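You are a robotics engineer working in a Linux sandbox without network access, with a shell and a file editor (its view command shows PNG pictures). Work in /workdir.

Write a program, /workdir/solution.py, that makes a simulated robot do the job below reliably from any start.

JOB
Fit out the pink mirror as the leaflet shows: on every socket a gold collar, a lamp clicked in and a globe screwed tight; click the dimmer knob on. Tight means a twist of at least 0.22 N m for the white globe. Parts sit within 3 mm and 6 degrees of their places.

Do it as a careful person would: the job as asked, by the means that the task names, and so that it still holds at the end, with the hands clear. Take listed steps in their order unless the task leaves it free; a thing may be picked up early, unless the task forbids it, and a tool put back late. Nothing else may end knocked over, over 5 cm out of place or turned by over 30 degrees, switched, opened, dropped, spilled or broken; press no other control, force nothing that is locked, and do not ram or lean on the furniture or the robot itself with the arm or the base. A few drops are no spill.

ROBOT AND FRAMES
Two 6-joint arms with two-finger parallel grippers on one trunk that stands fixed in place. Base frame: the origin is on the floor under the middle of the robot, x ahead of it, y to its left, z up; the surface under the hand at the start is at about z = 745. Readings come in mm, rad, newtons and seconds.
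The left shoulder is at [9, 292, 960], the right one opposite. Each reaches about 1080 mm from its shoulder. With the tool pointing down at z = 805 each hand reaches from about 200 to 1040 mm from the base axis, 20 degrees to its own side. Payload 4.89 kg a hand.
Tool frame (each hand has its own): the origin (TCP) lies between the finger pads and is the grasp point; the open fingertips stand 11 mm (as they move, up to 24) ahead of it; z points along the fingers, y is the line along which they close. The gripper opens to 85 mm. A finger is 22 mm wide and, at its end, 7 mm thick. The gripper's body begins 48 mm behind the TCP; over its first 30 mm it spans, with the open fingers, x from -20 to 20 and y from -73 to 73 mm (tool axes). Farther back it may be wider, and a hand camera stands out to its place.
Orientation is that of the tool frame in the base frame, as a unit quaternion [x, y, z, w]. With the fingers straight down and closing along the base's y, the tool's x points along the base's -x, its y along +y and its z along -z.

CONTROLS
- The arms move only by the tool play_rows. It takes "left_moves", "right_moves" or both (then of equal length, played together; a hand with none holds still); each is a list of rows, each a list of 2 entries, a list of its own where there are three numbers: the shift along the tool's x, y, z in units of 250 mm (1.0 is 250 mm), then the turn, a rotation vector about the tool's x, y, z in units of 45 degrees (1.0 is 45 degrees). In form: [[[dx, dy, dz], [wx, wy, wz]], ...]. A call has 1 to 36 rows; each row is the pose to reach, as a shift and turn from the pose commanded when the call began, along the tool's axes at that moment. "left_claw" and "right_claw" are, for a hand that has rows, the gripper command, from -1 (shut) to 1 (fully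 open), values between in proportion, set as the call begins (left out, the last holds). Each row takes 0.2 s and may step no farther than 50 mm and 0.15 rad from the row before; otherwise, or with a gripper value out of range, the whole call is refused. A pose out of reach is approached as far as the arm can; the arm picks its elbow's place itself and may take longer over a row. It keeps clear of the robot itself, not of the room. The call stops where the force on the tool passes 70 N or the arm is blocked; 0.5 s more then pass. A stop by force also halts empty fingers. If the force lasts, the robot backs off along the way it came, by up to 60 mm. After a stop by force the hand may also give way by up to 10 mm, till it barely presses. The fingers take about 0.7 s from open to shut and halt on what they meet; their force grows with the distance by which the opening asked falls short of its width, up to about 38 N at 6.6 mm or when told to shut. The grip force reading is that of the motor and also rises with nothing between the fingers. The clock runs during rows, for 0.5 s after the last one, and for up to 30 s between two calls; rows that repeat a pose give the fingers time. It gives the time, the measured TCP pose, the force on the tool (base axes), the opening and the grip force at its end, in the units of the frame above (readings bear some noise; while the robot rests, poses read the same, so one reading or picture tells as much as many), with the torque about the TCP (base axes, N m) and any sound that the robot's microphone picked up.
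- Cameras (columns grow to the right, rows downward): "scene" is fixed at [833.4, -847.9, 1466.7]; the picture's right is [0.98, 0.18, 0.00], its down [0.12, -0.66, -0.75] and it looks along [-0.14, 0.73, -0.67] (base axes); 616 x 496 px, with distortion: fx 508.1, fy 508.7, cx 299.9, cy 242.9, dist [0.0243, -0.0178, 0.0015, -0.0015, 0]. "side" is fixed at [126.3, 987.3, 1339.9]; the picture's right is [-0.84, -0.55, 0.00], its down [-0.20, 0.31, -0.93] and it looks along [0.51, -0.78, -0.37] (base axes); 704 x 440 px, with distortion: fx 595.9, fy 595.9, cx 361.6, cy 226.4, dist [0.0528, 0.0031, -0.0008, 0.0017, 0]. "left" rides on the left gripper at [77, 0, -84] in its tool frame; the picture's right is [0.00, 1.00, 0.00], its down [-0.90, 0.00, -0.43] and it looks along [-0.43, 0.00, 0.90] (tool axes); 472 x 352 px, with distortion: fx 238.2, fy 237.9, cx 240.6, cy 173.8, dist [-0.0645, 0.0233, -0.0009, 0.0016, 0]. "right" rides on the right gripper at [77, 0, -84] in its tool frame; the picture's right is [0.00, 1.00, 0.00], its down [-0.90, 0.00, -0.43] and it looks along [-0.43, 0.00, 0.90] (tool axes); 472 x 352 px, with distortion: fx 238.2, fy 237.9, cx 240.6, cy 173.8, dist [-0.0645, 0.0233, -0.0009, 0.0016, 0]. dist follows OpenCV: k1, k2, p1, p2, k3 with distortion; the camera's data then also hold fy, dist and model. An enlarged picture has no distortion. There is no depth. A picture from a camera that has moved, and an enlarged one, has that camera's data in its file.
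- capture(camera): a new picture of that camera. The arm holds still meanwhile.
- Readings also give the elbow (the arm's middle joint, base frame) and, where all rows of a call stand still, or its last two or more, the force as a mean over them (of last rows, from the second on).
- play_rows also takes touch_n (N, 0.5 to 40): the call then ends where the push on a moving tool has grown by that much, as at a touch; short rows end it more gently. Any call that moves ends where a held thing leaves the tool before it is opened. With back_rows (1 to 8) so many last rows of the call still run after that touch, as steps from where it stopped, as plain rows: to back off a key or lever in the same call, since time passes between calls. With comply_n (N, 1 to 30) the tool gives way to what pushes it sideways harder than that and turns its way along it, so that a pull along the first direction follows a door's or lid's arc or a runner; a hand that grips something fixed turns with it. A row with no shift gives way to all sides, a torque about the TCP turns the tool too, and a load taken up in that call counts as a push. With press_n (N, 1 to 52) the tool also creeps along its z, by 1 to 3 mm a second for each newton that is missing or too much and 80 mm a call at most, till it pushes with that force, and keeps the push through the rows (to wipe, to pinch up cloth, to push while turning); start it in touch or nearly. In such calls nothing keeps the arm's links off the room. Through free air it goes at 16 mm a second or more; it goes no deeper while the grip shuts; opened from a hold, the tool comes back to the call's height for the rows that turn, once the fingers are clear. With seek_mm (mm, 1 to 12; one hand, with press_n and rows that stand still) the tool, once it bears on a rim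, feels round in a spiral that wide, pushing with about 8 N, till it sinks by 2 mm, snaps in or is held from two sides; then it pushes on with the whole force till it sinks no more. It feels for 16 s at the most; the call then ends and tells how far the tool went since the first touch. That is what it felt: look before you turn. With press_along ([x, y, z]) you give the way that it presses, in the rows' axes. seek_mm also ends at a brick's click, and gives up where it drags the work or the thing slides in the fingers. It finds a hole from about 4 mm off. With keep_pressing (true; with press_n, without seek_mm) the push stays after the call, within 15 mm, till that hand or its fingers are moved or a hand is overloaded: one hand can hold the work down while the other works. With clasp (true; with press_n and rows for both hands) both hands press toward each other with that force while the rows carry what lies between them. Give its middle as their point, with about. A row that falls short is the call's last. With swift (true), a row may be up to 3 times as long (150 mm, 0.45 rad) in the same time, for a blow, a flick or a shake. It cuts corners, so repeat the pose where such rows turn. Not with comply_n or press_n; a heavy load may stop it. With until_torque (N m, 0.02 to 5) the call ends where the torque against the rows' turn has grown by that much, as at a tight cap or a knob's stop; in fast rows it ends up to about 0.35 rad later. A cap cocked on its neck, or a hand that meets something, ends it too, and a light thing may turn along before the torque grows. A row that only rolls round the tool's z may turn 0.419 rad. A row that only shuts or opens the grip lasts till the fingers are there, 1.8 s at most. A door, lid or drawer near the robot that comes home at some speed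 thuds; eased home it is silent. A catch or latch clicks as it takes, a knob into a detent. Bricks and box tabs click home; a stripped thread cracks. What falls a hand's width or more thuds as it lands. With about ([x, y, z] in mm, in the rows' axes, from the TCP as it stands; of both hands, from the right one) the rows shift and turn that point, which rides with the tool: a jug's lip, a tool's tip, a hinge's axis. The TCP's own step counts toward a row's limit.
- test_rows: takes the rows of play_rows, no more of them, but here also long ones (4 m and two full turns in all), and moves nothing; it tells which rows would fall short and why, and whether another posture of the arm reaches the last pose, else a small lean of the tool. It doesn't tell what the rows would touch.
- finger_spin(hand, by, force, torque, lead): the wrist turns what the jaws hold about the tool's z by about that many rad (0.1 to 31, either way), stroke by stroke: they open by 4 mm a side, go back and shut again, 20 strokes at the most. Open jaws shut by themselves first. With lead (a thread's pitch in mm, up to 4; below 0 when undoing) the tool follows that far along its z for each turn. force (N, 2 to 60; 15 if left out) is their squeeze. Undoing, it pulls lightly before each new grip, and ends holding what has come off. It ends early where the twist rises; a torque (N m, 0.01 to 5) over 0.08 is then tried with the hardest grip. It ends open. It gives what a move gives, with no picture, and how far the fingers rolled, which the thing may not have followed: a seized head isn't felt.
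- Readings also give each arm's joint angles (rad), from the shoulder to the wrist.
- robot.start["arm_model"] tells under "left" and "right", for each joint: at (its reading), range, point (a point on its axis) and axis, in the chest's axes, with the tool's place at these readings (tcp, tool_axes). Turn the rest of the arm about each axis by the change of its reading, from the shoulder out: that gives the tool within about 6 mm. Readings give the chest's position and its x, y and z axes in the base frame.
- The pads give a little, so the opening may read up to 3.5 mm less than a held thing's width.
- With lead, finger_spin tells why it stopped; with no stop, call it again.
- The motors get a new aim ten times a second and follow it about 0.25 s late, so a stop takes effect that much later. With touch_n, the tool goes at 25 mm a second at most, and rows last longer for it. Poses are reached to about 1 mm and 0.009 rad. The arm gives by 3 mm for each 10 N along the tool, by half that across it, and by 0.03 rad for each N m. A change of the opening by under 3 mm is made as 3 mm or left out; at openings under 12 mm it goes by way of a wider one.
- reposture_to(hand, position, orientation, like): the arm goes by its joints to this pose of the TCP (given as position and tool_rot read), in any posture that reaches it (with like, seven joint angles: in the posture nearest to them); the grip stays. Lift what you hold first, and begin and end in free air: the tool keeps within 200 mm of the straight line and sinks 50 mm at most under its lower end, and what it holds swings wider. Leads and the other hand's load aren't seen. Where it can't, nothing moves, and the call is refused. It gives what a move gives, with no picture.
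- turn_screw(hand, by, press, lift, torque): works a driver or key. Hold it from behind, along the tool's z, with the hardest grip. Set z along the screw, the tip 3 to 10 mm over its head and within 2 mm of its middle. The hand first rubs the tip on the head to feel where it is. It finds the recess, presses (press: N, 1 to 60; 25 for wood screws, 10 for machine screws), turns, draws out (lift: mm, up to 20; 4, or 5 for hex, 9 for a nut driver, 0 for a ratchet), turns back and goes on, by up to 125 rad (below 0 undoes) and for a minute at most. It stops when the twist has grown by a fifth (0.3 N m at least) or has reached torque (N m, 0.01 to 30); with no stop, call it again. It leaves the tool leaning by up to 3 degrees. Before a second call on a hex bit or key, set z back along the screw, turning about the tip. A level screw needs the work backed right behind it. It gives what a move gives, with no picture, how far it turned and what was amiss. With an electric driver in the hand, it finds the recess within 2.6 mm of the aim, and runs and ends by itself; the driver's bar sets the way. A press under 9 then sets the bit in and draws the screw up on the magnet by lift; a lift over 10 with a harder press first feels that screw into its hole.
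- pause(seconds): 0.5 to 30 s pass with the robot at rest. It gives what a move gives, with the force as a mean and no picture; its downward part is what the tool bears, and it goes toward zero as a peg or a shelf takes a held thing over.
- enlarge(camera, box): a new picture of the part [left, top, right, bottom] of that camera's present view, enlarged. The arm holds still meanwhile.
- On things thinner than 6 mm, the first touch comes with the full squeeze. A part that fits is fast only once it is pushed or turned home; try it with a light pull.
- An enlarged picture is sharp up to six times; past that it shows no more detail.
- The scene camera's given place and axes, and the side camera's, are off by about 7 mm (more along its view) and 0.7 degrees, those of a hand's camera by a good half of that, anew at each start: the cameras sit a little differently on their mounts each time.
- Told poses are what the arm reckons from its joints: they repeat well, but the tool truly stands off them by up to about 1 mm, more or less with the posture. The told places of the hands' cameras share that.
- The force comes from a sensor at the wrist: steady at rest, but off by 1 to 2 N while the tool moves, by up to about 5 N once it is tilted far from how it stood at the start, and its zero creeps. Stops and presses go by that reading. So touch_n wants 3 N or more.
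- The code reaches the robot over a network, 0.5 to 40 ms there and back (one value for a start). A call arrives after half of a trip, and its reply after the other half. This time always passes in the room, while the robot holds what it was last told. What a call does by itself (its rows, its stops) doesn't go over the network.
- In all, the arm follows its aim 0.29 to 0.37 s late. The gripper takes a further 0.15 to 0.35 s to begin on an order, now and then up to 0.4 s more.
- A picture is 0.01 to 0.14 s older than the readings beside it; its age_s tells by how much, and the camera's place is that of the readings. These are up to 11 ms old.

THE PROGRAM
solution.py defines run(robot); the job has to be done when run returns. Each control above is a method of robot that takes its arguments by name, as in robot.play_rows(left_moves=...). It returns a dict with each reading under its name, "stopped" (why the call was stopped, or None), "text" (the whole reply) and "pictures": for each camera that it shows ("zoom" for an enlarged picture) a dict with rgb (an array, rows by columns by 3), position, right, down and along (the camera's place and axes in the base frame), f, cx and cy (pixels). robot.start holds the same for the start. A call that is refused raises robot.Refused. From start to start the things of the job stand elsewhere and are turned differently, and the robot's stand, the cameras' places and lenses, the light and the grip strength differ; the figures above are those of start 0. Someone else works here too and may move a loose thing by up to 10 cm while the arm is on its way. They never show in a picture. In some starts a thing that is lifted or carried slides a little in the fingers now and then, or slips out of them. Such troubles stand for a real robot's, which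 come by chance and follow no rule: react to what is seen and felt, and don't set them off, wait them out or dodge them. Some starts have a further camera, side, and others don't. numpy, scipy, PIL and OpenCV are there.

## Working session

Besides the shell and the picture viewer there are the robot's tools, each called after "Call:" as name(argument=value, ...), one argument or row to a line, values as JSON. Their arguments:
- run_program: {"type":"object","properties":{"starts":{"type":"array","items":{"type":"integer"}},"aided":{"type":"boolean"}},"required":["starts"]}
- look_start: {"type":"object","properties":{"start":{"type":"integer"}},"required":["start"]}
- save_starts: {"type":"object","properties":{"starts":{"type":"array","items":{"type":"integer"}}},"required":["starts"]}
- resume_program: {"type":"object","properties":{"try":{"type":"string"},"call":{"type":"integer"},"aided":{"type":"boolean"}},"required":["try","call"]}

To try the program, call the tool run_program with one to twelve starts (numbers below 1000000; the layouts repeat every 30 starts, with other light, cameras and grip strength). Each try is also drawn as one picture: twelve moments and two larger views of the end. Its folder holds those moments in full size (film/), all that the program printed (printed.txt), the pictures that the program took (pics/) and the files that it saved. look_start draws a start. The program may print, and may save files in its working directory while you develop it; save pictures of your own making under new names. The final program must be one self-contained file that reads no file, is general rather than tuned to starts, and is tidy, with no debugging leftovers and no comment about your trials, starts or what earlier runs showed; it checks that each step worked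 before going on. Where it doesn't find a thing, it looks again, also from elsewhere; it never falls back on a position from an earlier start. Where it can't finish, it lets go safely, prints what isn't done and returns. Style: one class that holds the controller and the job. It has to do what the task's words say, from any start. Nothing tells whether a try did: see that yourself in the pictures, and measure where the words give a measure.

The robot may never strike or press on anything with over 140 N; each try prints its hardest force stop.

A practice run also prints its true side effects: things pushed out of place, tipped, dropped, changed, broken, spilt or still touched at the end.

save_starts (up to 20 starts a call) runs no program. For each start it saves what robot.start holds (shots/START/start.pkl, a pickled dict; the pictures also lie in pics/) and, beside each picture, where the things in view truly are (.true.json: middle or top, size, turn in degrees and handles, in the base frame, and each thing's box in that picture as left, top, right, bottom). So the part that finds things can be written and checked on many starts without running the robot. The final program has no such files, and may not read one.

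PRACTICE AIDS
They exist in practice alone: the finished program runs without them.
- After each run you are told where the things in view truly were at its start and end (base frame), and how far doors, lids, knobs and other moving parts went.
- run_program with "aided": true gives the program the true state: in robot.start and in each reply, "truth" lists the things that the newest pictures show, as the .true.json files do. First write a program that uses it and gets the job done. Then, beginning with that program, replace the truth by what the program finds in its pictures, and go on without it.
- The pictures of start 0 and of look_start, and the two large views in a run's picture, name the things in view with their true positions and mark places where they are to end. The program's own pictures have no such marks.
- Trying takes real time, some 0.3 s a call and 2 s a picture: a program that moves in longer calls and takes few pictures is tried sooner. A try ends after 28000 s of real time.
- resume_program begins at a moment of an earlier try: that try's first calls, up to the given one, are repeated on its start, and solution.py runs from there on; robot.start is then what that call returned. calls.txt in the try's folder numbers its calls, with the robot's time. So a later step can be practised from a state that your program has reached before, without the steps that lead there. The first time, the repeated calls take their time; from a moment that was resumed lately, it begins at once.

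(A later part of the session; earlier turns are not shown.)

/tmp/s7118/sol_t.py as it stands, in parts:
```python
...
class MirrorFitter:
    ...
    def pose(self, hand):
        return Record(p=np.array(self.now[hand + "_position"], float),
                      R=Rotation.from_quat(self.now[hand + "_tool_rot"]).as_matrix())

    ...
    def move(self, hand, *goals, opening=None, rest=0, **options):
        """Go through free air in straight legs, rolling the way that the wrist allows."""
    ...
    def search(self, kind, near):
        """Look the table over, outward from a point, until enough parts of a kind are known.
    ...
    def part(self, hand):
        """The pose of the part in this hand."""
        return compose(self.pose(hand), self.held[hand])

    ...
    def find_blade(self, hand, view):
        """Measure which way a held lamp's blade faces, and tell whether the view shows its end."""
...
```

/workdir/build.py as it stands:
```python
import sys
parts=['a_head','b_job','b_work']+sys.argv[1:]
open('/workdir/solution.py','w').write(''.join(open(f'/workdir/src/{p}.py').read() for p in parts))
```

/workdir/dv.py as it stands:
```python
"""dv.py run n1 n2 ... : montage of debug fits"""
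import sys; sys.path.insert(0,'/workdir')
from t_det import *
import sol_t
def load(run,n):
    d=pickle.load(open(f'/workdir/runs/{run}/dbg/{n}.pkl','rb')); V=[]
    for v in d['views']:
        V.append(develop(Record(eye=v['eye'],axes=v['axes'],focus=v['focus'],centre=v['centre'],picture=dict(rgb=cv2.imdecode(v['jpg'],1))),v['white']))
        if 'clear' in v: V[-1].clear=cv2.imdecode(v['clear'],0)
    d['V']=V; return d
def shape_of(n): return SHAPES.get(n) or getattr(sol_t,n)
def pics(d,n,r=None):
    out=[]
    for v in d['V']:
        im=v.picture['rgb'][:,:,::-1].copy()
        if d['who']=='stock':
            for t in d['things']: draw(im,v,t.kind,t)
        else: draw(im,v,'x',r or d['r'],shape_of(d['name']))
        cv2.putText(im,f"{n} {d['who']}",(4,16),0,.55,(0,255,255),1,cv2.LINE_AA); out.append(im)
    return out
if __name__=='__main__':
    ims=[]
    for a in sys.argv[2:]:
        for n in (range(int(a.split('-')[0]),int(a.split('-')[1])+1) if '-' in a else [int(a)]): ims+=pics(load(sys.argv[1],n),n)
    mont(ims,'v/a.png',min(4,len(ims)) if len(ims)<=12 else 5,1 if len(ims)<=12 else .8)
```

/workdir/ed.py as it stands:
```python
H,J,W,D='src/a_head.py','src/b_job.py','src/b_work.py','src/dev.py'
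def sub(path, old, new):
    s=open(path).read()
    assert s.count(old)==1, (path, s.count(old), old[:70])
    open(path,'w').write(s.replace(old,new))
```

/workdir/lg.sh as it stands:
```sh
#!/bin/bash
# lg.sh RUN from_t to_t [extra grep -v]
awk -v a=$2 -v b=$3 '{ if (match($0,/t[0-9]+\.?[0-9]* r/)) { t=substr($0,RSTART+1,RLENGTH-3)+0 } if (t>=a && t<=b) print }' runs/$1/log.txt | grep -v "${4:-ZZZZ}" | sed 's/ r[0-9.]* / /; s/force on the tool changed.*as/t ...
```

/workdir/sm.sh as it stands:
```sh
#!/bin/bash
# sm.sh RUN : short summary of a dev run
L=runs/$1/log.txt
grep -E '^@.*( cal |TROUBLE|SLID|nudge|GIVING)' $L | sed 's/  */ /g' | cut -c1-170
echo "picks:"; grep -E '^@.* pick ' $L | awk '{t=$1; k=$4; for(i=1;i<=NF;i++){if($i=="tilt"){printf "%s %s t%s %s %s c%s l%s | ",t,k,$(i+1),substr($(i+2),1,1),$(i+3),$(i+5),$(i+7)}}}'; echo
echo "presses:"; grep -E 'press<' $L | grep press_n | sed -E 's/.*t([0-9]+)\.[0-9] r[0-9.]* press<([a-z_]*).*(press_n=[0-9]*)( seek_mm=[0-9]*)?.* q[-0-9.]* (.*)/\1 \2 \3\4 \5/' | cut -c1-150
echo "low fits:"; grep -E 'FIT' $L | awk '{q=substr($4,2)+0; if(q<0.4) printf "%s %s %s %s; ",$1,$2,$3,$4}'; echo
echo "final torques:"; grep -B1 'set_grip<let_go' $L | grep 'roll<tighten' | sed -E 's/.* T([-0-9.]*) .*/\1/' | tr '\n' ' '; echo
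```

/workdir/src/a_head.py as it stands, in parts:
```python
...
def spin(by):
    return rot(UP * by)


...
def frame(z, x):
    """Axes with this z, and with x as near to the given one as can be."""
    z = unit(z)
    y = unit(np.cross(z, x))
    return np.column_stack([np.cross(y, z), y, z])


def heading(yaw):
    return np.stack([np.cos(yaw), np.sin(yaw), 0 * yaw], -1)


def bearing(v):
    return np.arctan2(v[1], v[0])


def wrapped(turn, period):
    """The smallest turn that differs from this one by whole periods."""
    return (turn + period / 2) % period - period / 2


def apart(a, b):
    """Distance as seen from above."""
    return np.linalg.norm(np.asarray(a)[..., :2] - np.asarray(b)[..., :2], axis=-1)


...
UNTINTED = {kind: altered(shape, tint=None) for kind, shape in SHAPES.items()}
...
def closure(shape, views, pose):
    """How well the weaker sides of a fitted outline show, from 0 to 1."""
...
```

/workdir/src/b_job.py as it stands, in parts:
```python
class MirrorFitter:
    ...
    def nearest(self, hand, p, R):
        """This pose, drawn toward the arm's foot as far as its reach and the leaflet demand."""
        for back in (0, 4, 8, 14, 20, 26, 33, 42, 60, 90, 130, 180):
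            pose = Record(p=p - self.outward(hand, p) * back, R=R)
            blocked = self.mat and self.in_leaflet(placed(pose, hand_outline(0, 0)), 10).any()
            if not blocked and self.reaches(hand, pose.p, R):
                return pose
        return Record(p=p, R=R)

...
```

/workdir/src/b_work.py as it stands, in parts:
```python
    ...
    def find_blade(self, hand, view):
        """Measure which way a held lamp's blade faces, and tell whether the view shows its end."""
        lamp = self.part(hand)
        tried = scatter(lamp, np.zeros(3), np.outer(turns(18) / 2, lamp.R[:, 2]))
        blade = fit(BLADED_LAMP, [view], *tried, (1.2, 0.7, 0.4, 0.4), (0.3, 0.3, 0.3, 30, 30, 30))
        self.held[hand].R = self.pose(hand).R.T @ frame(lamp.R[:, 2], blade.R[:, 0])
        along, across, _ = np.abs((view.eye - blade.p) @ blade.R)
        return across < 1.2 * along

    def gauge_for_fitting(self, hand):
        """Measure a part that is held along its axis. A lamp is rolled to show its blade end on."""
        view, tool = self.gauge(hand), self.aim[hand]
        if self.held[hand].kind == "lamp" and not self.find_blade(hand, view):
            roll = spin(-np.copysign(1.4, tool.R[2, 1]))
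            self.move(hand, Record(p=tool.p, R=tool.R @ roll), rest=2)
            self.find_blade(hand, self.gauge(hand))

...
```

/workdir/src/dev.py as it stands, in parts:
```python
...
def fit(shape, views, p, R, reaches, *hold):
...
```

```bash
cd /workdir && grep -n "pull_mirror\|fit_one" runs/030_start62/log.txt | cut -c1-220 | head -24
```

```text
46:@t92 r83 fit_one collar vacant [0, 1, 2, 3, 4, 5] known 6 ck 92.2
48:  #72 t100.0 r2.7 travel<pull_mirror r n15 claw=0.65 p[635.1, -117.4, 868.8] F[-0.4, 0.2, -0.1] T0.01 w70.4/0 q-0.21  
49:  #73 t102.7 r1.4 feel<pull_mirror r n10 touch_n=5 p[634.4, -116.8, 819.1] F[-0.2, 0.2, 0.0] T0.02 w70.4/0 q-0.20  
50:  #74 t104.7 r3.0 set_grip<pull_mirror r n1 claw=-1.0 p[633.8, -116.0, 819.3] F[-1.2, 2.8, -0.3] T-0.08 w21.1/45 q-0.20  
51:  #75 t107.6 r5.9 pull_mirror r n11 touch_n=35 p[617.1, -125.0, 819.3] F[5.2, 2.5, 0.0] T-0.03 w21.1/45 q-0.21  
53:  #77 t110.6 r1.1 let_go<pull_mirror r n3  p[614.4, -125.5, 879.1] F[-0.1, 0.1, -0.7] T-0.02 w33.9/0 q-0.21  
56:@t115 r105 fit_one collar vacant [0, 1, 2, 3, 4, 5] known 6 ck 114.7
81:@t136 r127 fit_one collar vacant [0, 2, 3, 4, 5] known 5 ck 135.7
108:@t166 r154 fit_one collar vacant [2, 3, 4, 5] known 4 ck 166.5
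133:@t190 r180 fit_one collar vacant [3, 4, 5] known 3 ck 189.6
158:@t212 r204 fit_one collar vacant [3, 5] known 2 ck 212.2
174:@t235 r222 fit_one collar vacant [3, 5] known 2 ck 234.6
201:@t267 r250 fit_one collar vacant [5] known 1 ck 266.7
218:@t296 r278 fit_one collar vacant [5] known 1 ck 296.4
245:@t328 r308 fit_one lamp vacant [0, 1, 2, 3, 4, 5] known 6 ck 328.4
246:  #219 t330.8 r1.3 travel<pull_mirror r n8 claw=0.65 p[618.4, -124.1, 865.7] F[0.2, 0.5, -0.6] T0.03 w70.7/0 q-0.21  
247:  #220 t333.5 r1.5 feel<pull_mirror r n10 touch_n=5 p[618.3, -125.0, 819.2] F[-0.3, 0.1, 0.1] T0.01 w70.7/0 q-0.21  
248:  #221 t335.2 r3.3 set_grip<pull_mirror r n1 claw=-1.0 p[618.0, -124.6, 819.1] F[-1.2, 1.8, 0.7] T0.06 w21.1/46 q-0.21  
249:  #222 t338.1 r10.2 pull_mirror r n11 touch_n=35 p[601.9, -132.6, 819.4] F[7.4, 3.5, -0.6] T0.0 w21.1/44 q-0.21  
251:  #224 t341.2 r1.0 let_go<pull_mirror r n3  p[599.2, -133.2, 879.6] F[0.0, 0.4, -0.5] T0.0 w33.9/0 q-0.21  
254:@t345 r333 fit_one lamp vacant [0, 1, 2, 3, 4, 5] known 6 ck 345.3
294:@t404 r397 fit_one lamp vacant [0, 2, 3, 4, 5] known 5 ck 403.8
329:@t452 r453 fit_one lamp vacant [2, 3, 4, 5] known 4 ck 451.6
347:@t483 r481 fit_one lamp vacant [2, 3, 4, 5] known 4 ck 483.2
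```

```bash
cd /workdir && python3 - <<'E'
from ed import *
sub(J, "(0, 4, 8, 14, 20, 26, 33, 42, 60, 90, 130, 180):", "(0, 4, 8, 14, 20, 26, 33, 42, 60, 90, 130, 170, 210, 260):")
E
python3 build.py dev d_full
```

```text
(no output)
```

Call:
run_program(
  starts=[55,58],
)

```text
start 55: the program ran to its end; ended at 1371 s after 850 calls; force stops 0; side effects: none; picture: runs/031_start55/film.png
truly, at the start (base frame, mm): pink vanity mirror middle [605.0, -40.0, 779.0], turned -90.0 degrees; gold collar middle [694.0, 326.0, 758.0], turned 60.0 degrees; gold collar middle [730.0, 233.0, 758.0], turned -90.0 degrees; gold collar middle [730.0, 161.0, 758.0], turned -90.0 degrees; gold collar middle [794.0, 285.0, 756.0], turned -171.0 degrees; gold collar middle [656.0, 233.0, 758.0], turned -90.0 degrees; gold collar middle [663.0, 147.0, 758.0], turned 53.0 degrees; yellow lamp capsule middle [622.0, 316.0, 761.0], turned 15.0 degrees; white globe middle [744.0, -223.0, 775.0], turned 72.0 degrees; yellow lamp capsule middle [596.0, 211.0, 761.0], turned -71.0 degrees; white globe middle [839.0, -312.0, 768.0], turned 104.0 degrees; yellow lamp capsule middle [596.0, 174.0, 761.0], turned -1.0 degrees; white globe middle [687.0, -346.0, 775.0], turned 16.0 degrees; yellow lamp capsule middle [524.0, 332.0, 761.0], turned 29.0 degrees; white globe middle [625.0, -240.0, 781.0], turned -90.0 degrees; yellow lamp capsule middle [426.0, 225.0, 752.0], turned -81.0 degrees
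truly, at the end (base frame, mm): pink vanity mirror middle [606.0, -40.0, 779.0], turned -90.0 degrees; gold collar middle [606.0, 75.0, 788.0], turned 42.0 degrees; gold collar middle [606.0, -156.0, 788.0], turned -122.0 degrees; gold collar middle [683.0, -155.0, 788.0], turned -112.0 degrees; gold collar middle [527.0, -155.0, 788.0], turned 138.0 degrees; gold collar middle [683.0, 75.0, 788.0], turned -104.0 degrees; gold collar middle [528.0, 75.0, 788.0], turned 55.0 degrees; yellow lamp capsule middle [684.0, 74.0, 814.0], turned 90.0 degrees; white globe middle [684.0, 74.0, 820.0], turned -148.0 degrees; yellow lamp capsule middle [684.0, -156.0, 814.0], turned 89.0 degrees; white globe middle [528.0, 75.0, 820.0], turned 7.0 degrees; yellow lamp capsule middle [528.0, -155.0, 814.0], turned -89.0 degrees; white globe middle [606.0, -155.0, 820.0], turned -164.0 degrees; yellow lamp capsule middle [606.0, 75.0, 814.0], turned -90.0 degrees; white globe middle [684.0, -156.0, 820.0], turned -20.0 degrees; yellow lamp capsule middle [606.0, -155.0, 814.0], turned 90.0 degrees
The mirror is fitted out.
sim 1370.9 real 1467 mishaps 0

start 58: the program ran to its end; ended at 1233 s after 762 calls; force stops 0; side effects: none; picture: runs/031_start58/film.png
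truly, at the start (base frame, mm): pink vanity mirror middle [731.0, 66.0, 779.0], turned -92.0 degrees; gold collar middle [878.0, 450.0, 755.0], turned -56.0 degrees; gold collar middle [830.0, 333.0, 758.0], turned -90.0 degrees; gold collar middle [827.0, 271.0, 758.0], turned 111.0 degrees; gold collar middle [770.0, 415.0, 758.0], turned -6.0 degrees; gold collar middle [756.0, 333.0, 758.0], turned -90.0 degrees; gold collar middle [722.0, 275.0, 758.0], turned -106.0 degrees; yellow lamp capsule middle [720.0, 381.0, 761.0], turned 162.0 degrees; white globe middle [849.0, -132.0, 775.0], turned -149.0 degrees; yellow lamp capsule middle [836.0, 473.0, 753.0], turned -90.0 degrees; white globe middle [942.0, -307.0, 766.0], turned -161.0 degrees; yellow lamp capsule middle [705.0, 411.0, 761.0], turned -115.0 degrees; white globe middle [805.0, -236.0, 775.0], turned 61.0 degrees; yellow lamp capsule middle [581.0, 278.0, 761.0], turned -24.0 degrees; white globe middle [711.0, -124.0, 775.0], turned -105.0 degrees; yellow lamp capsule middle [531.0, 201.0, 752.0], turned -122.0 degrees
truly, at the end (base frame, mm): pink vanity mirror middle [733.0, 65.0, 779.0], turned -92.0 degrees; gold collar middle [651.0, -47.0, 788.0], turned -179.0 degrees; gold collar middle [729.0, -51.0, 788.0], turned -126.0 degrees; gold collar middle [737.0, 179.0, 788.0], turned 136.0 degrees; gold collar middle [807.0, -54.0, 788.0], turned -38.0 degrees; gold collar middle [658.0, 183.0, 788.0], turned -112.0 degrees; gold collar middle [815.0, 177.0, 788.0], turned -124.0 degrees; yellow lamp capsule middle [807.0, -53.0, 814.0], turned 88.0 degrees; white globe middle [729.0, -50.0, 820.0], turned -124.0 degrees; yellow lamp capsule middle [737.0, 179.0, 814.0], turned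 92.0 degrees; white globe middle [651.0, -48.0, 820.0], turned 90.0 degrees; yellow lamp capsule middle [729.0, -50.0, 814.0], turned 88.0 degrees; white globe middle [815.0, 177.0, 820.0], turned -135.0 degrees; yellow lamp capsule middle [651.0, -48.0, 814.0], turned 88.0 degrees; white globe middle [807.0, -53.0, 820.0], turned -113.0 degrees; yellow lamp capsule middle [815.0, 177.0, 814.0], turned -93.0 degrees
Mishap: the globe is not where it was
The mirror is fitted out.
sim 1232.9 real 1351 mishaps 1
```

```bash
cd /workdir; ./sm.sh 031_start55; ./sm.sh 031_start58; grep -n "install\|held \|find_blade\|middle" runs/031_start58/log.txt | awk -F'@t' '{print}' | sed -n '20,70p' | cut -c1-150
```

```text
@t28 r30 cal left [-0.7 -3.9 -5. ] [-0.3 -0.1 -0.1] 753.8000000000001 [605.2 -40.6 753.8] -0.21561771551414102
@t52 r57 cal right [0.9 0.4 7.6] [-0.1 -0.2 -0.1] 753.8000000000001 [605.1 -39.1 753.8] 0.09566884262917258
@t109 r137 SLID
picks:
@t99 collar t0 r fit c-0.3 l0 | @t122 collar t0 l fit c-0.3 l0 | @t149 collar t0 l fit c-0.3 l0 | @t171 collar t0 l fit c-0.3 l0 | @t194 collar t18 l fit c2.3 l18 | @t244 collar t0 r fit c-0.3 l0 | @t273 lamp t93 l shift c2.8 l0 | @t302 lamp t93 l pass c0.1 l0 | @t363 lamp t93 l pass c0.1 l0 | @t421 lamp t93 l pass c0.3 l0 | @t473 lamp t95 r shift c-0.2 l0 | @t495 lamp t93 r pass c-0.2 l0 | @t546 lamp t93 r shift c1.8 l0 | @t567 lamp t93 r pass c-0.2 l0 | @t612 lamp t93 l shift c5.3 l0 | @t643 lamp t93 r pass c-0.2 l0 | @t692 globe t0 r fit c-0.3 l0 | @t781 globe t79 r pass c1.4 l12 | @t883 globe t78 r pass c1.0 l12 | @t988 globe t79 r pass c2.0 l12 | @t1092 globe t78 r pass c2.8 l12 | @t1189 globe t78 r shift c1.7 l0 | @t1218 globe t76 r shift c0.9 l12 | @t1251 globe t77 l pass c2.8 l12 | @t1346 knob t0 r fit c-0.3 l0 | 
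presses:
348 click_in press_n=25  ['heard: snap']
405 click_in press_n=25  ['heard: snap']
462 click_in press_n=25  ['heard: snap']
530 click_in press_n=25  ['heard: snap']
602 click_in press_n=25  ['heard: snap']
678 click_in press_n=25  ['heard: snap']
1363 click_in press_n=25  ['heard: snap']
low fits:
FIT85 has_slid lamp q0.34; FIT94 has_slid lamp q0.35; 
final torques:
0.43 0.37 0.41 0.36 0.37 0.38 
@t28 r31 cal left [-0.5 -1. 2.1] [-0.1 0.2 0.1] 753.3000000000001 [731. 65.9 753.3] -1.8218224442358353
@t55 r61 cal right [-6.1 -0.9 -8.8] [-0.2 -0.2 0. ] 753.4000000000001 [731.6 65.9 753.4] -2.23622309334115
@t687 r779 TROUBLE RuntimeError the globe is not where it was
picks:
@t99 collar t0 l fit c-0.3 l0 | @t121 collar t0 l fit c1.7 l0 | @t144 collar t0 l fit c-0.2 l0 | @t167 collar t0 l fit c-0.3 l0 | @t190 collar t0 l fit c-0.3 l0 | @t211 collar t17 l fit c1.0 l17 | @t248 lamp t93 r pass c0.1 l0 | @t300 lamp t93 l pass c0.1 l0 | @t359 lamp t93 l pass c0.4 l0 | @t433 lamp t93 l pass c0.4 l0 | @t490 lamp t93 r pass c15.9 l0 | @t538 lamp t93 l pass c2.1 l0 | @t585 globe t77 r pass c0.9 l12 | @t682 globe t76 r pass c1.2 l12 | @t700 globe t79 r pass c3.9 l12 | @t806 globe t79 r pass c1.1 l12 | @t905 globe t76 r pass c2.0 l12 | @t1004 globe t79 r pass c1.6 l12 | @t1107 globe t79 r pass c0.9 l12 | @t1207 knob t0 r fit c-0.3 l0 | 
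presses:
290 click_in press_n=25  ['heard: snap']
343 click_in press_n=25  ['heard: snap']
407 click_in press_n=25  
416 click_in press_n=32 seek_mm=3 row 12 (right hand): it sank and bears again, or is held from tw ['right hand out of reach, approached as far as the
479 click_in press_n=25  ['heard: snap']
528 click_in press_n=25  ['heard: snap']
576 click_in press_n=25  ['heard: snap']
1224 click_in press_n=25  ['heard: snap']
low fits:
FIT49 has_slid lamp q0.37; FIT93 pick globe q0.29; FIT123 pick globe q0.33; FIT127 has_slid globe q0.34; 
final torques:
0.41 0.38 0.36 0.4 0.43 0.45 
166:@t202 r256 middle [656.9 183.2 803.4] off [-0.6 -0.5  0. ]
184:@t221 r278 held left [ 0.5  0.  24.9] axis [ -0.5  -0.1 -57.3] blade -179
185:@t221 r278 install left 5 ck 220.8
189:@t226 r285 held left [-0.5 -0.3 25.3] axis [ -0.5   0.9 -57.3] blade -179
192:@t228 r288 middle [649.7 -46.6 803.4] off [ 0.6 -0.2  0. ]
212:@t258 r319 held right [-0.   0.  17.3] axis [-57.2  -0.2   3.1] blade -3
222:  FIT47 find_blade BLADED_LAMP q0.58 d[-0.1  0.1  0.1] tilt1.0
223:@t276 r337 held left [ 0.5  1.  36.9] axis [  0.8  -2.3 -57.2] blade 79
224:@t276 r337 install left 0 ck 276.4
229:@t283 r345 held left [ 0.6  0.3 36.9] axis [  0.9  -2.1 -57.3] blade 79
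232:@t286 r347 middle [812.6 178.4 803.4] off [-0.7  0.5  0. ]
252:@t309 r369 held left [-0.3  0.  18.2] axis [-57.2  -0.    2.9] blade -5
263:  FIT54 find_blade BLADED_LAMP q0.55 d[0.3 0.2 0.5] tilt1.8
264:@t329 r389 held right [ 0.9 -1.2 38.2] axis [ -0.9   1.1 -57.3] blade 103
265:@t329 r389 install right 1 ck 328.9
270:@t336 r397 held right [ 0.  -0.1 38.2] axis [  0.7   0.4 -57.3] blade 103
273:@t338 r399 middle [805.3 -51.1 803.4] off [0.5 0.4 0. ]
294:@t371 r433 held left [ 0.5  0.  18.4] axis [-57.2  -0.2   3.3] blade -2
304:  FIT61 find_blade BLADED_LAMP q0.47 d[ 0.  -0.2  0.2] tilt3.7
305:@t392 r459 held right [ 0.7 -1.3 37.4] axis [ -1.7   1.1 -57.3] blade -137
306:@t392 r459 install right 2 ck 391.8
311:@t401 r468 held right [ 0.1 -0.6 37.4] axis [ -1.    0.5 -57.3] blade -137
313:@t402 r469 middle [734.8 181.1 803.4] off [-0.5 -0.1  0. ]
319:  #278 t416.7 r17.4 press<click_in r n12 press_n=32 seek_mm=3 p[735.3, 182.7, 837.3] F[-3.8, -3.8, 2.6] T0.0 w13.6/38 q-1.68 row 12 (right hand): 
336:@t444 r519 held left [ 0.4 -0.  17.5] axis [-57.2   0.3   3.6] blade -3
346:  FIT68 find_blade BLADED_LAMP q0.55 d[0.1 0.3 0.1] tilt0.9
347:@t465 r542 held right [ 1.6 -1.  37.8] axis [  0.1   0.1 -57.3] blade 102
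348:@t465 r542 install right 3 ck 465.1
353:@t472 r549 held right [ 1.  -0.  37.8] axis [  0.8   0.1 -57.3] blade 102
355:@t474 r551 middle [727.7 -48.7 803.4] off [ 0.7 -0.   0. ]
375:@t498 r578 held right [-0.3  0.  20.9] axis [-56.4  -9.5   3.2] blade 2
384:  FIT75 find_blade BLADED_LAMP q0.56 d[-0.1 -0.   0. ] tilt1.0
385:@t514 r596 held left [ 0.7  0.2 39.5] axis [ -0.8   0.1 -57.3] blade -78
386:@t514 r596 install left 4 ck 513.9
391:@t521 r602 held left [ 0.7 -0.9 39.5] axis [ -0.2  -0.  -57.3] blade -78
394:@t524 r605 middle [657.5 183.1 803.4] off [-0.3 -0.6  0. ]
414:@t546 r630 held left [-0.4  0.  18. ] axis [-56.4  -9.6   2.8] blade 13
424:  FIT82 find_blade BLADED_LAMP q0.57 d[-0.   0.2  0. ] tilt0.2
425:@t562 r647 held right [ 0.4 -1.  38. ] axis [  1.3  -0.3 -57.3] blade 102
426:@t562 r647 install right 5 ck 562.5
431:@t569 r654 held right [ 0.3  0.4 38. ] axis [  1.7   0.  -57.3] blade 102
434:@t572 r656 middle [649.8 -46.1 803.4] off [0.5 0.  0. ]
453:@t594 r681 held right [31.3 -0.   9. ] axis [-57.3   0.1  -0.6] blade -166
463:@t612 r700 held left [-0.  -1.7 40.8] axis [  0.8   3.3 -57.2] blade 90
464:@t612 r700 install left 0 ck 611.9
469:@t619 r708 held left [ 0.4 -3.2 40.1] axis [  1.3   4.4 -57.1] blade 90
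472:@t622 r710 middle [813.6 178.  803.4] off [-0.2  0.2  0. ]
532:@t717 r798 held right [29.6 -6.2  7.9] axis [-56.1  11.7   0.5] blade 66
542:@t734 r814 held left [-0.4  0.8 39.1] axis [ -0.5  -0.5 -57.3] blade 87
543:@t734 r814 install left 1 ck 733.9
548:@t741 r821 held left [-0.2 -0.7 39.9] axis [  0.2   0.2 -57.3] blade 87
```

```bash
cd /workdir && sed -n 296,324p runs/031_start58/log.txt | cut -c1-520; echo; W=200 ./lg.sh 031_start58 680 701; python3 dv.py 031_start58 60 61 92 93 94 
```

```text
  #260 t379.6 r4.1 travel<hand_over l n13  p[556.9, 13.3, 901.8] F[-1.2, -1.6, -0.4] T0.12 w14.7/38 q-1.29  
  #261 t383.9 r4.5 hand_over r n18 claw=-0.29 p[555.5, -66.9, 952.0] F[-1.9, 0.2, -0.4] T-0.23 w29.1/0 q0.12  
  FIT59 gauge lamp q0.54 d[ 0.1  0.5 -0.5] tilt1.0
  #264 t387.4 r2.7 settle<hand_over r n4 touch_n=8 p[556.8, -26.1, 915.2] F[-1.2, 1.0, -0.4] T-0.16 w29.1/0 q0.25  
  #265 t388.6 r1.2 set_grip<close_on r n1 claw=-1.0 p[556.8, -26.1, 915.2] F[-0.9, 0.8, -0.5] T-0.11 w13.6/38 q0.25  
  #266 t389.9 r1.0 set_grip<hand_over l n1 claw=-0.18 p[557.0, 13.3, 901.8] F[-1.3, -0.6, -0.7] T0.12 w34.4/0 q-1.29  
  #267 t391.8 r1.3 hand_over l n3 claw=1.0 p[557.6, 35.3, 922.2] F[-2.0, -1.2, -0.5] T0.19 w85.1/0 q-1.36  
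  FIT60 gauge lamp q0.47 d[-0.9 -0.6 -0.7] tilt1.9
  FIT61 find_blade BLADED_LAMP q0.47 d[ 0.  -0.2  0.2] tilt3.7
@t392 r459 held right [ 0.7 -1.3 37.4] axis [ -1.7   1.1 -57.3] blade -137
@t392 r459 install right 2 ck 391.8
  #270 t396.1 r3.7 park<travel l n17  p[450.7, 740.1, 961.4] F[-0.3, -0.1, 0.1] T0.02 w85.1/0 q-0.27  
  #271 t400.6 r3.7 travel<hover r n19  p[720.4, 193.9, 909.3] F[-0.1, -0.5, 0.3] T-0.01 w13.6/38 q-1.68  
  FIT62 hover SOCKET q0.64 d[-1.1 -0.3  0. ] tilt0.0
  FIT63 has_slid lamp q0.54 d[-0.9 -0.1 -0. ] tilt0.9
@t401 r468 held right [ 0.1 -0.6 37.4] axis [ -1.    0.5 -57.3] blade -137
  #274 t402.3 r1.4 settle<line_up r n5  p[734.9, 180.9, 852.3] F[-0.1, 0.3, 0.5] T0.01 w13.6/37 q-1.70  
@t402 r469 middle [734.8 181.1 803.4] off [-0.5 -0.1  0. ]
  short 11.5
  #275 t404.0 r2.1 feel<lower r n8 touch_n=5 p[734.9, 180.4, 847.8] F[-0.7, 0.1, 0.7] T0.0 w13.6/38 q-1.71 row 6 (right) force on the tool changed by as much as  
  short 7.0
  #276 t407.1 r5.1 press<click_in r n12 press_n=25 p[734.3, 182.1, 845.9] F[-6.3, 1.4, 25.2] T-0.05 w13.6/38 q-1.70  
  #277 t407.9 r1.7 press<click_in r n1  p[734.4, 182.1, 845.8] F[-4.6, 2.6, 15.6] T-0.07 w13.6/38 q-1.70  
  #278 t416.7 r17.4 press<click_in r n12 press_n=32 seek_mm=3 p[735.3, 182.7, 837.3] F[-3.8, -3.8, 2.6] T0.0 w13.6/38 q-1.68 row 12 (right hand): it sank and bears again, or is held from tw ['right hand out of reach, approached as far as the arm can: row 12 (row 12: joint 3 at its end (1 is at the shoulder); short by 0.0 mm and 0.0 rad)', 'the right tool went since the first touch: [1.0, 0.6, -8.7]', 'heard: snap']
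  #279 t417.5 r1.9 press<click_in r n1  p[735.3, 182.8, 837.3] F[-3.5, -3.4, 0.7] T-0.02 w13.6/38 q-1.68  
  #280 t419.2 r2.6 set_grip<let_go r n1 claw=-0.25 p[735.3, 182.8, 837.3] F[0.4, -0.2, 0.7] T0.01 w32.0/0 q-1.68  
  #281 t420.3 r0.7 let_go<click_in r n2  p[727.2, 174.4, 882.6] F[0.0, 0.2, 0.6] T-0.01 w32.0/0 q-1.68  
@t420 r501 DONE
@t420 r501 fit_one lamp vacant [3, 4, 5] known 3 ck 420.3

 #439 t680.5 travel<look_down r n17 claw=1.0 p[957.2 -352.6 907.0] F[0.4 0.5 0.1] T-0.02 w85.1/0 q-0.20 
 #441 t682.4 travel<look_down r n6 claw=1.0 p[948.0 -267.4 905.8] F[0.7 -0.5 0.9] T0.0 w85.1/0 q-0.10 
 STOCK92 g[ 939 -246 767] 76 q0.63; g[ 943 -311 767] 76 q0.58
@t682 pick globe [ 942.7 -311.2 767.5] tilt 76 right pass cost 1.2 lean 12 open 57 place 1
 #443 t687.0 travel<pick r n16 claw=0.34 p[942.1 -310.4 823.5] F[0.6 0.3 0.0] T0.0 w57.3/0 q1.40 
 FIT93 pick globe q0.29 d[ 0.1 -0.6 -0. ] tilt0.5
@t687 TROUBLE RuntimeError the globe is not where it was
 #445 t688.3 set_grip<let_go r n1 claw=0.65 p[942.1 -310.4 823.6] F[0.3 0.3 0.2] T0.01 w70.4/0 q1.40 
 #446 t689.3 let_go<free_hands r n2 p[940.3 -299.7 867.7] F[1.0 0.0 0.6] T-0.02 w70.4/0 q1.41 
@t689 fit_one globe vacant [1 2 3 4 5] known 5 ck 689.3
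 #447 t693.3 park<travel r n15 p[449.7 -739.1 959.0] F[0.9 0.3 0.3] T0.0 w70.4/0 q-0.27 
 #448 t698.3 travel<look_down l n22 claw=1.0 p[723.6 -171.7 912.7] F[-0.3 -0.3 -0.4] T0.03 w85.1/0 q0.38 
 #450 t699.8 travel<look_down l n4 claw=1.0 p[741.3 -82.9 913.2] F[-0.2 -0.3 -0.3] T0.03 w85.1/0 q0.28 
 STOCK94 g[ 708 -123 775] 79 q0.70
@t700 pick globe [ 707.7 -122.9 775.4] tilt 79 right pass cost 3.9 lean 12 open 50 place 1
```

View /workdir/v/a.png

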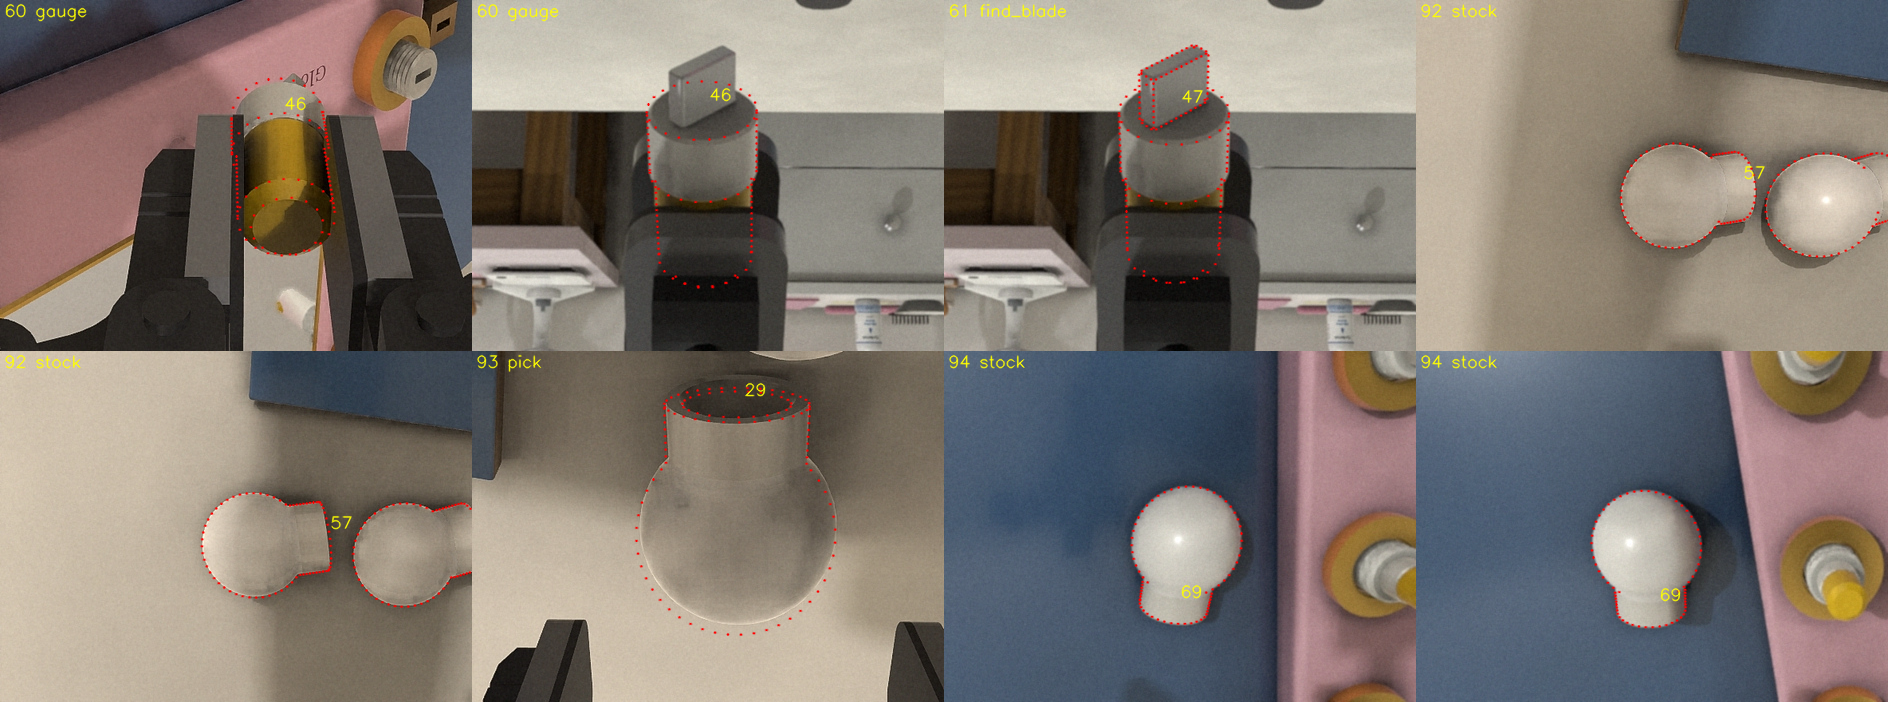

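```bash
cd /workdir && ls runs/031_start58 runs/031_start58/film | head -40; cat > /tmp/t11.py <<'E'
import sys; sys.path.insert(0,'/workdir')
from dv import *
import re
for run in ['020_start46','021_start63','022_start37','023_start66','024_start75','030_start62','031_start55','031_start58']:
    L=open(f'/workdir/runs/{run}/log.txt').read().split('\n'); last=None; out=[]
    for l in L:
        m=re.match(r'  FIT(\d+) find_blade',l)
        if m: last=int(m.group(1))
        m=re.search(r'install (\w+) (\d)',l)
        if m and last:
            d=load(run,last); v=d['V'][0]; b=d['r']
            along,across,up=np.abs((v.eye-b.p)@b.R)
            out.append('p%s F%d %.0f° q%.2f'%(m.group(2),last,np.degrees(np.arctan2(across,along)),b.quality)); last=None
    print(run,' | '.join(out))
E
python3 /tmp/t11.py
```

```text
runs/031_start58:
calls.txt
ck
dbg
film
film.png
log.txt
pics
printed.txt
solution.py

runs/031_start58/film:
00_0s.png
01_38s.png
02_88s.png
03_126s.png
04_200s.png
05_283s.png
06_439s.png
07_603s.png
08_743s.png
09_874s.png
10_1080s.png
11_1233s.png
020_start46 
021_start63 
022_start37 p4 F47 10° q0.62 | p5 F54 14° q0.54 | p2 F61 8° q0.58 | p3 F68 14° q0.57 | p0 F75 14° q0.57 | p1 F82 11° q0.53
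023_start66 p1 F49 11° q0.55 | p0 F56 3° q0.48 | p2 F63 9° q0.53 | p3 F73 8° q0.50 | p4 F82 6° q0.65 | p5 F91 10° q0.57
024_start75 p0 F48 24° q0.60 | p2 F55 14° q0.57 | p4 F62 13° q0.53 | p1 F71 11° q0.51 | p3 F80 13° q0.60 | p5 F89 12° q0.50
030_start62 p1 F51 14° q0.62 | p0 F57 15° q0.58 | p3 F66 15° q0.61 | p5 F75 10° q0.59 | p2 F88 44° q0.62 | p4 F99 0° q0.58
031_start55 p1 F51 11° q0.53 | p0 F58 11° q0.58 | p3 F65 12° q0.53 | p2 F74 10° q0.59 | p5 F83 11° q0.62 | p4 F92 10° q0.50
031_start58 p0 F47 8° q0.58 | p1 F54 12° q0.55 | p2 F61 47° q0.47 | p3 F68 12° q0.55 | p4 F75 15° q0.56 | p5 F82 11° q0.57
```

```bash
cd /workdir && python3 - <<'E'
from ed import *
sub(W, '''        """Measure which way a held lamp's blade faces, and tell whether the view shows its end."""
        lamp = self.part(hand)
''', '''        """Measure which way a held lamp's blade faces, and return the roll that shows it end on."""
        lamp, R = self.part(hand), self.pose(hand).R
''')
sub(W, '''        self.held[hand].R = self.pose(hand).R.T @ frame(lamp.R[:, 2], blade.R[:, 0])
        along, across, _ = np.abs((view.eye - blade.p) @ blade.R)
        return across < 1.2 * along
''', '''        self.held[hand].R = R.T @ frame(lamp.R[:, 2], blade.R[:, 0])
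        return wrapped(bearing((view.eye - blade.p) @ R) - bearing(blade.R[:, 0] @ R), np.pi)
''')
sub(W, '''        if self.held[hand].kind == "lamp" and not self.find_blade(hand, view):
            roll = spin(-np.copysign(1.4, tool.R[2, 1]))
            self.move(hand, Record(p=tool.p, R=tool.R @ roll), rest=2)
''', '''        slant = self.find_blade(hand, view) if self.held[hand].kind == "lamp" else 0.0
        if abs(slant) > 0.5:
            way = -np.sign(tool.R[2, 1])  # this takes the camera away from the other hand
            roll = spin(way * min(way * slant % np.pi, 2.2))
            self.move(hand, Record(p=tool.p, R=tool.R @ roll), rest=2)
''')
E
cat > /tmp/t12.py <<'E'
import sys; sys.path.insert(0,'/workdir')
from dv import *
import re
rng=np.random.default_rng(0)
res={}
for run in ['022_start37','023_start66','024_start75','030_start62','031_start55','031_start58']:
    for m in re.finditer(r'  FIT(\d+) pick (\w+)',open(f'/workdir/runs/{run}/log.txt').read()):
        d=load(run,int(m.group(1))); k=m.group(2); sh=UNTINTED[k]
        row=[]
        for off in (0,8,14,30):
            s=heading(np.array(rng.uniform(0,6.28)))*off
            for reaches,hold in (((2,1,.6),d['hold'][0]),((2,1,1),(0.02,0.02,3,3000,3000,300))):
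                r=fit(sh,d['V'],d['p']+s,d['R'],reaches,hold)
                row.append((r.quality,closure(sh,d['V'],r),apart(r.p,d['p'].mean(0)+s)))
        res.setdefault(k,[]).append(row)
np.set_printoptions(precision=2)
for k,v in res.items():
    v=np.array(v); print(k,len(v))
    for i,n in enumerate(['0 old','0 new','8 old','8 new','14 old','14 new','30 old','30 new']):
        q,c,s=v[:,i].T
        if i<2: print('  ',n,'q',np.sort(q)[:4],'cl',np.sort(c)[:4],'shift',np.sort(s)[-3:])
        else: print('  ',n,'q',np.sort(q)[-4:],'cl',np.sort(c)[-4:],'pass',((q>.25)&(c>.3)&(s<4)).sum(), ((q>.25)&(c>.2)&(s<4)).sum())
E
python3 /tmp/t12.py
```

```text
collar 39
   0 old q [0.55 0.6  0.61 0.61] cl [0.77 0.78 0.8  0.8 ] shift [1.12 1.67 2.03]
   0 new q [0.71 0.74 0.74 0.75] cl [0.78 0.79 0.8  0.8 ] shift [1.12 1.72 2.02]
   8 old q [0.2  0.2  0.2  0.21] cl [0.24 0.25 0.26 0.27] pass 0 0
   8 new q [0.25 0.26 0.26 0.27] cl [0.25 0.27 0.27 0.28] pass 0 1
   14 old q [0.12 0.13 0.13 0.13] cl [0.16 0.17 0.18 0.18] pass 0 0
   14 new q [0.16 0.16 0.16 0.19] cl [0.16 0.17 0.18 0.19] pass 0 0
   30 old q [0.12 0.12 0.13 0.15] cl [0.04 0.04 0.05 0.08] pass 0 0
   30 new q [0.14 0.15 0.15 0.18] cl [0.04 0.04 0.05 0.08] pass 0 0
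lamp 51
   0 old q [0.47 0.49 0.53 0.55] cl [0.69 0.75 0.79 0.81] shift [1.24 1.83 1.92]
   0 new q [0.59 0.64 0.66 0.69] cl [0.7  0.76 0.79 0.81] shift [1.2  1.88 1.94]
   8 old q [0.33 0.34 0.34 0.35] cl [0.38 0.38 0.4  0.4 ] pass 9 12
   8 new q [0.35 0.38 0.38 0.41] cl [0.4  0.41 0.41 0.43] pass 12 20
   14 old q [0.26 0.27 0.3  0.3 ] cl [0.36 0.37 0.41 0.53] pass 4 4
   14 new q [0.32 0.32 0.33 0.38] cl [0.37 0.42 0.42 0.52] pass 7 8
   30 old q [0.16 0.18 0.23 0.3 ] cl [0.07 0.11 0.27 0.4 ] pass 1 1
   30 new q [0.21 0.22 0.3  0.37] cl [0.07 0.1  0.32 0.41] pass 2 2
globe 43
   0 old q [0.3  0.33 0.36 0.38] cl [0.25 0.45 0.51 0.58] shift [1.62 1.71 2.09]
   0 new q [0.39 0.49 0.52 0.56] cl [0.23 0.55 0.7  0.72] shift [1.71 1.71 1.94]
   8 old q [0.2  0.22 0.22 0.23] cl [0.23 0.24 0.24 0.28] pass 0 0
   8 new q [0.28 0.29 0.3  0.31] cl [0.25 0.26 0.26 0.29] pass 0 2
   14 old q [0.14 0.14 0.15 0.15] cl [0.09 0.11 0.11 0.12] pass 0 0
   14 new q [0.18 0.18 0.19 0.19] cl [0.1  0.11 0.11 0.13] pass 0 0
   30 old q [0.14 0.14 0.15 0.15] cl [0.05 0.05 0.08 0.1 ] pass 0 0
   30 new q [0.16 0.17 0.17 0.19] cl [0.05 0.06 0.08 0.1 ] pass 0 0
knob 7
   0 old q [0.56 0.56 0.57 0.66] cl [0.76 0.8  0.82 0.84] shift [0.43 0.5  0.62]
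   0 new q [0.69 0.71 0.71 0.74] cl [0.76 0.8  0.82 0.84] shift [0.37 0.44 0.65]
   8 old q [0.11 0.18 0.22 0.23] cl [0.08 0.14 0.16 0.21] pass 0 0
   8 new q [0.14 0.26 0.29 0.29] cl [0.09 0.16 0.18 0.21] pass 0 1
   14 old q [0.05 0.07 0.14 0.14] cl [0.03 0.04 0.1  0.1 ] pass 0 0
   14 new q [0.07 0.09 0.19 0.2 ] cl [0.03 0.04 0.1  0.19] pass 0 0
   30 old q [0.09 0.09 0.14 0.18] cl [0.03 0.06 0.11 0.11] pass 0 0
   30 new q [0.1  0.14 0.17 0.19] cl [0.03 0.06 0.08 0.12] pass 0 0
```

```bash
cd /workdir && python3 build.py dev d_full; timeout 200 python3 t_mock.py 0 2 2>&1 | tail -5
```

```text
0 t984 gap 219 {'c-shift': 1, 'l-shift': 2} {} {}
1 t1072 gap 94 {'l-shift': 5} {} {}
```

Call:
run_program(
  starts=[56,103],
)

```text
start 56: the program ran to its end; ended at 1311 s after 811 calls; force stops 0; side effects: none; picture: runs/032_start56/film.png
truly, at the start (base frame, mm): pink vanity mirror middle [705.0, 10.0, 779.0], turned -90.0 degrees; gold collar middle [897.0, 386.0, 755.0], turned -143.0 degrees; gold collar middle [830.0, 283.0, 758.0], turned -90.0 degrees; gold collar middle [830.0, 211.0, 758.0], turned -90.0 degrees; gold collar middle [756.0, 355.0, 758.0], turned -90.0 degrees; gold collar middle [768.0, 294.0, 758.0], turned -85.0 degrees; gold collar middle [765.0, 212.0, 758.0], turned 13.0 degrees; yellow lamp capsule middle [704.0, 312.0, 761.0], turned -32.0 degrees; white globe middle [844.0, -184.0, 775.0], turned 145.0 degrees; yellow lamp capsule middle [675.0, 283.0, 774.0], turned -90.0 degrees; white globe middle [915.0, -268.0, 766.0], turned 132.0 degrees; yellow lamp capsule middle [675.0, 211.0, 774.0], turned -90.0 degrees; white globe middle [939.0, -430.0, 767.0], turned -37.0 degrees; yellow lamp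 capsule middle [546.0, 327.0, 752.0], turned -140.0 degrees; white globe middle [725.0, -190.0, 781.0], turned -90.0 degrees; yellow lamp capsule middle [547.0, 106.0, 752.0], turned -168.0 degrees
truly, at the end (base frame, mm): pink vanity mirror middle [703.0, 10.0, 779.0], turned -90.0 degrees; gold collar middle [625.0, -105.0, 788.0], turned 134.0 degrees; gold collar middle [780.0, -106.0, 788.0], turned -112.0 degrees; gold collar middle [781.0, 124.0, 788.0], turned -98.0 degrees; gold collar middle [626.0, 125.0, 788.0], turned -118.0 degrees; gold collar middle [703.0, -105.0, 788.0], turned -85.0 degrees; gold collar middle [703.0, 125.0, 788.0], turned 3.0 degrees; yellow lamp capsule middle [781.0, -106.0, 814.0], turned 89.0 degrees; white globe middle [781.0, -106.0, 820.0], turned 176.0 degrees; yellow lamp capsule middle [704.0, 125.0, 814.0], turned -92.0 degrees; white globe middle [626.0, 125.0, 820.0], turned -173.0 degrees; yellow lamp capsule middle [782.0, 124.0, 814.0], turned -91.0 degrees; white globe middle [704.0, 125.0, 820.0], turned 80.0 degrees; yellow lamp capsule middle [625.0, -105.0, 814.0], turned -89.0 degrees; white globe middle [782.0, 124.0, 820.0], turned -22.0 degrees; yellow lamp capsule middle [703.0, -105.0, 814.0], turned 94.0 degrees
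The mirror is fitted out.
sim 1310.9 real 1235 mishaps 2

start 103: the program ran to its end; ended at 1389 s after 897 calls; force stops 0; side effects: none; picture: runs/032_start103/film.png
truly, at the start (base frame, mm): pink vanity mirror middle [605.0, 60.0, 779.0], turned -90.0 degrees; gold collar middle [716.0, 448.0, 756.0], turned 67.0 degrees; gold collar middle [751.0, 358.0, 758.0], turned -175.0 degrees; gold collar middle [756.0, 166.0, 758.0], turned 166.0 degrees; gold collar middle [586.0, 371.0, 758.0], turned -179.0 degrees; gold collar middle [656.0, 333.0, 758.0], turned -90.0 degrees; gold collar middle [654.0, 276.0, 758.0], turned -99.0 degrees; yellow lamp capsule middle [795.0, 310.0, 758.0], turned -21.0 degrees; white globe middle [720.0, -130.0, 775.0], turned -138.0 degrees; yellow lamp capsule middle [613.0, 425.0, 761.0], turned 77.0 degrees; white globe middle [783.0, -232.0, 775.0], turned 180.0 degrees; yellow lamp capsule middle [575.0, 232.0, 761.0], turned -99.0 degrees; white globe middle [804.0, -325.0, 767.0], turned 79.0 degrees; yellow lamp capsule middle [494.0, 339.0, 761.0], turned -29.0 degrees; white globe middle [627.0, -123.0, 775.0], turned 89.0 degrees; yellow lamp capsule middle [440.0, 449.0, 752.0], turned -3.0 degrees
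truly, at the end (base frame, mm): pink vanity mirror middle [607.0, 59.0, 779.0], turned -90.0 degrees; gold collar middle [529.0, 174.0, 788.0], turned -6.0 degrees; gold collar middle [684.0, -57.0, 788.0], turned 177.0 degrees; gold collar middle [685.0, 173.0, 788.0], turned -172.0 degrees; gold collar middle [607.0, -57.0, 788.0], turned -117.0 degrees; gold collar middle [608.0, 174.0, 788.0], turned -71.0 degrees; gold collar middle [528.0, -55.0, 788.0], turned -138.0 degrees; yellow lamp capsule middle [607.0, -56.0, 814.0], turned 89.0 degrees; white globe middle [685.0, -56.0, 820.0], turned -125.0 degrees; yellow lamp capsule middle [685.0, -56.0, 814.0], turned 90.0 degrees; white globe middle [530.0, 174.0, 820.0], turned -117.0 degrees; yellow lamp capsule middle [686.0, 174.0, 814.0], turned -87.0 degrees; white globe middle [608.0, 174.0, 820.0], turned -114.0 degrees; yellow lamp capsule middle [530.0, 174.0, 814.0], turned 89.0 degrees; white globe middle [529.0, -56.0, 820.0], turned -172.0 degrees; yellow lamp capsule middle [608.0, 174.0, 814.0], turned 87.0 degrees
Mishap: the right hand did not get the collar
The mirror is fitted out.
sim 1389.3 real 1295 mishaps 1
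```

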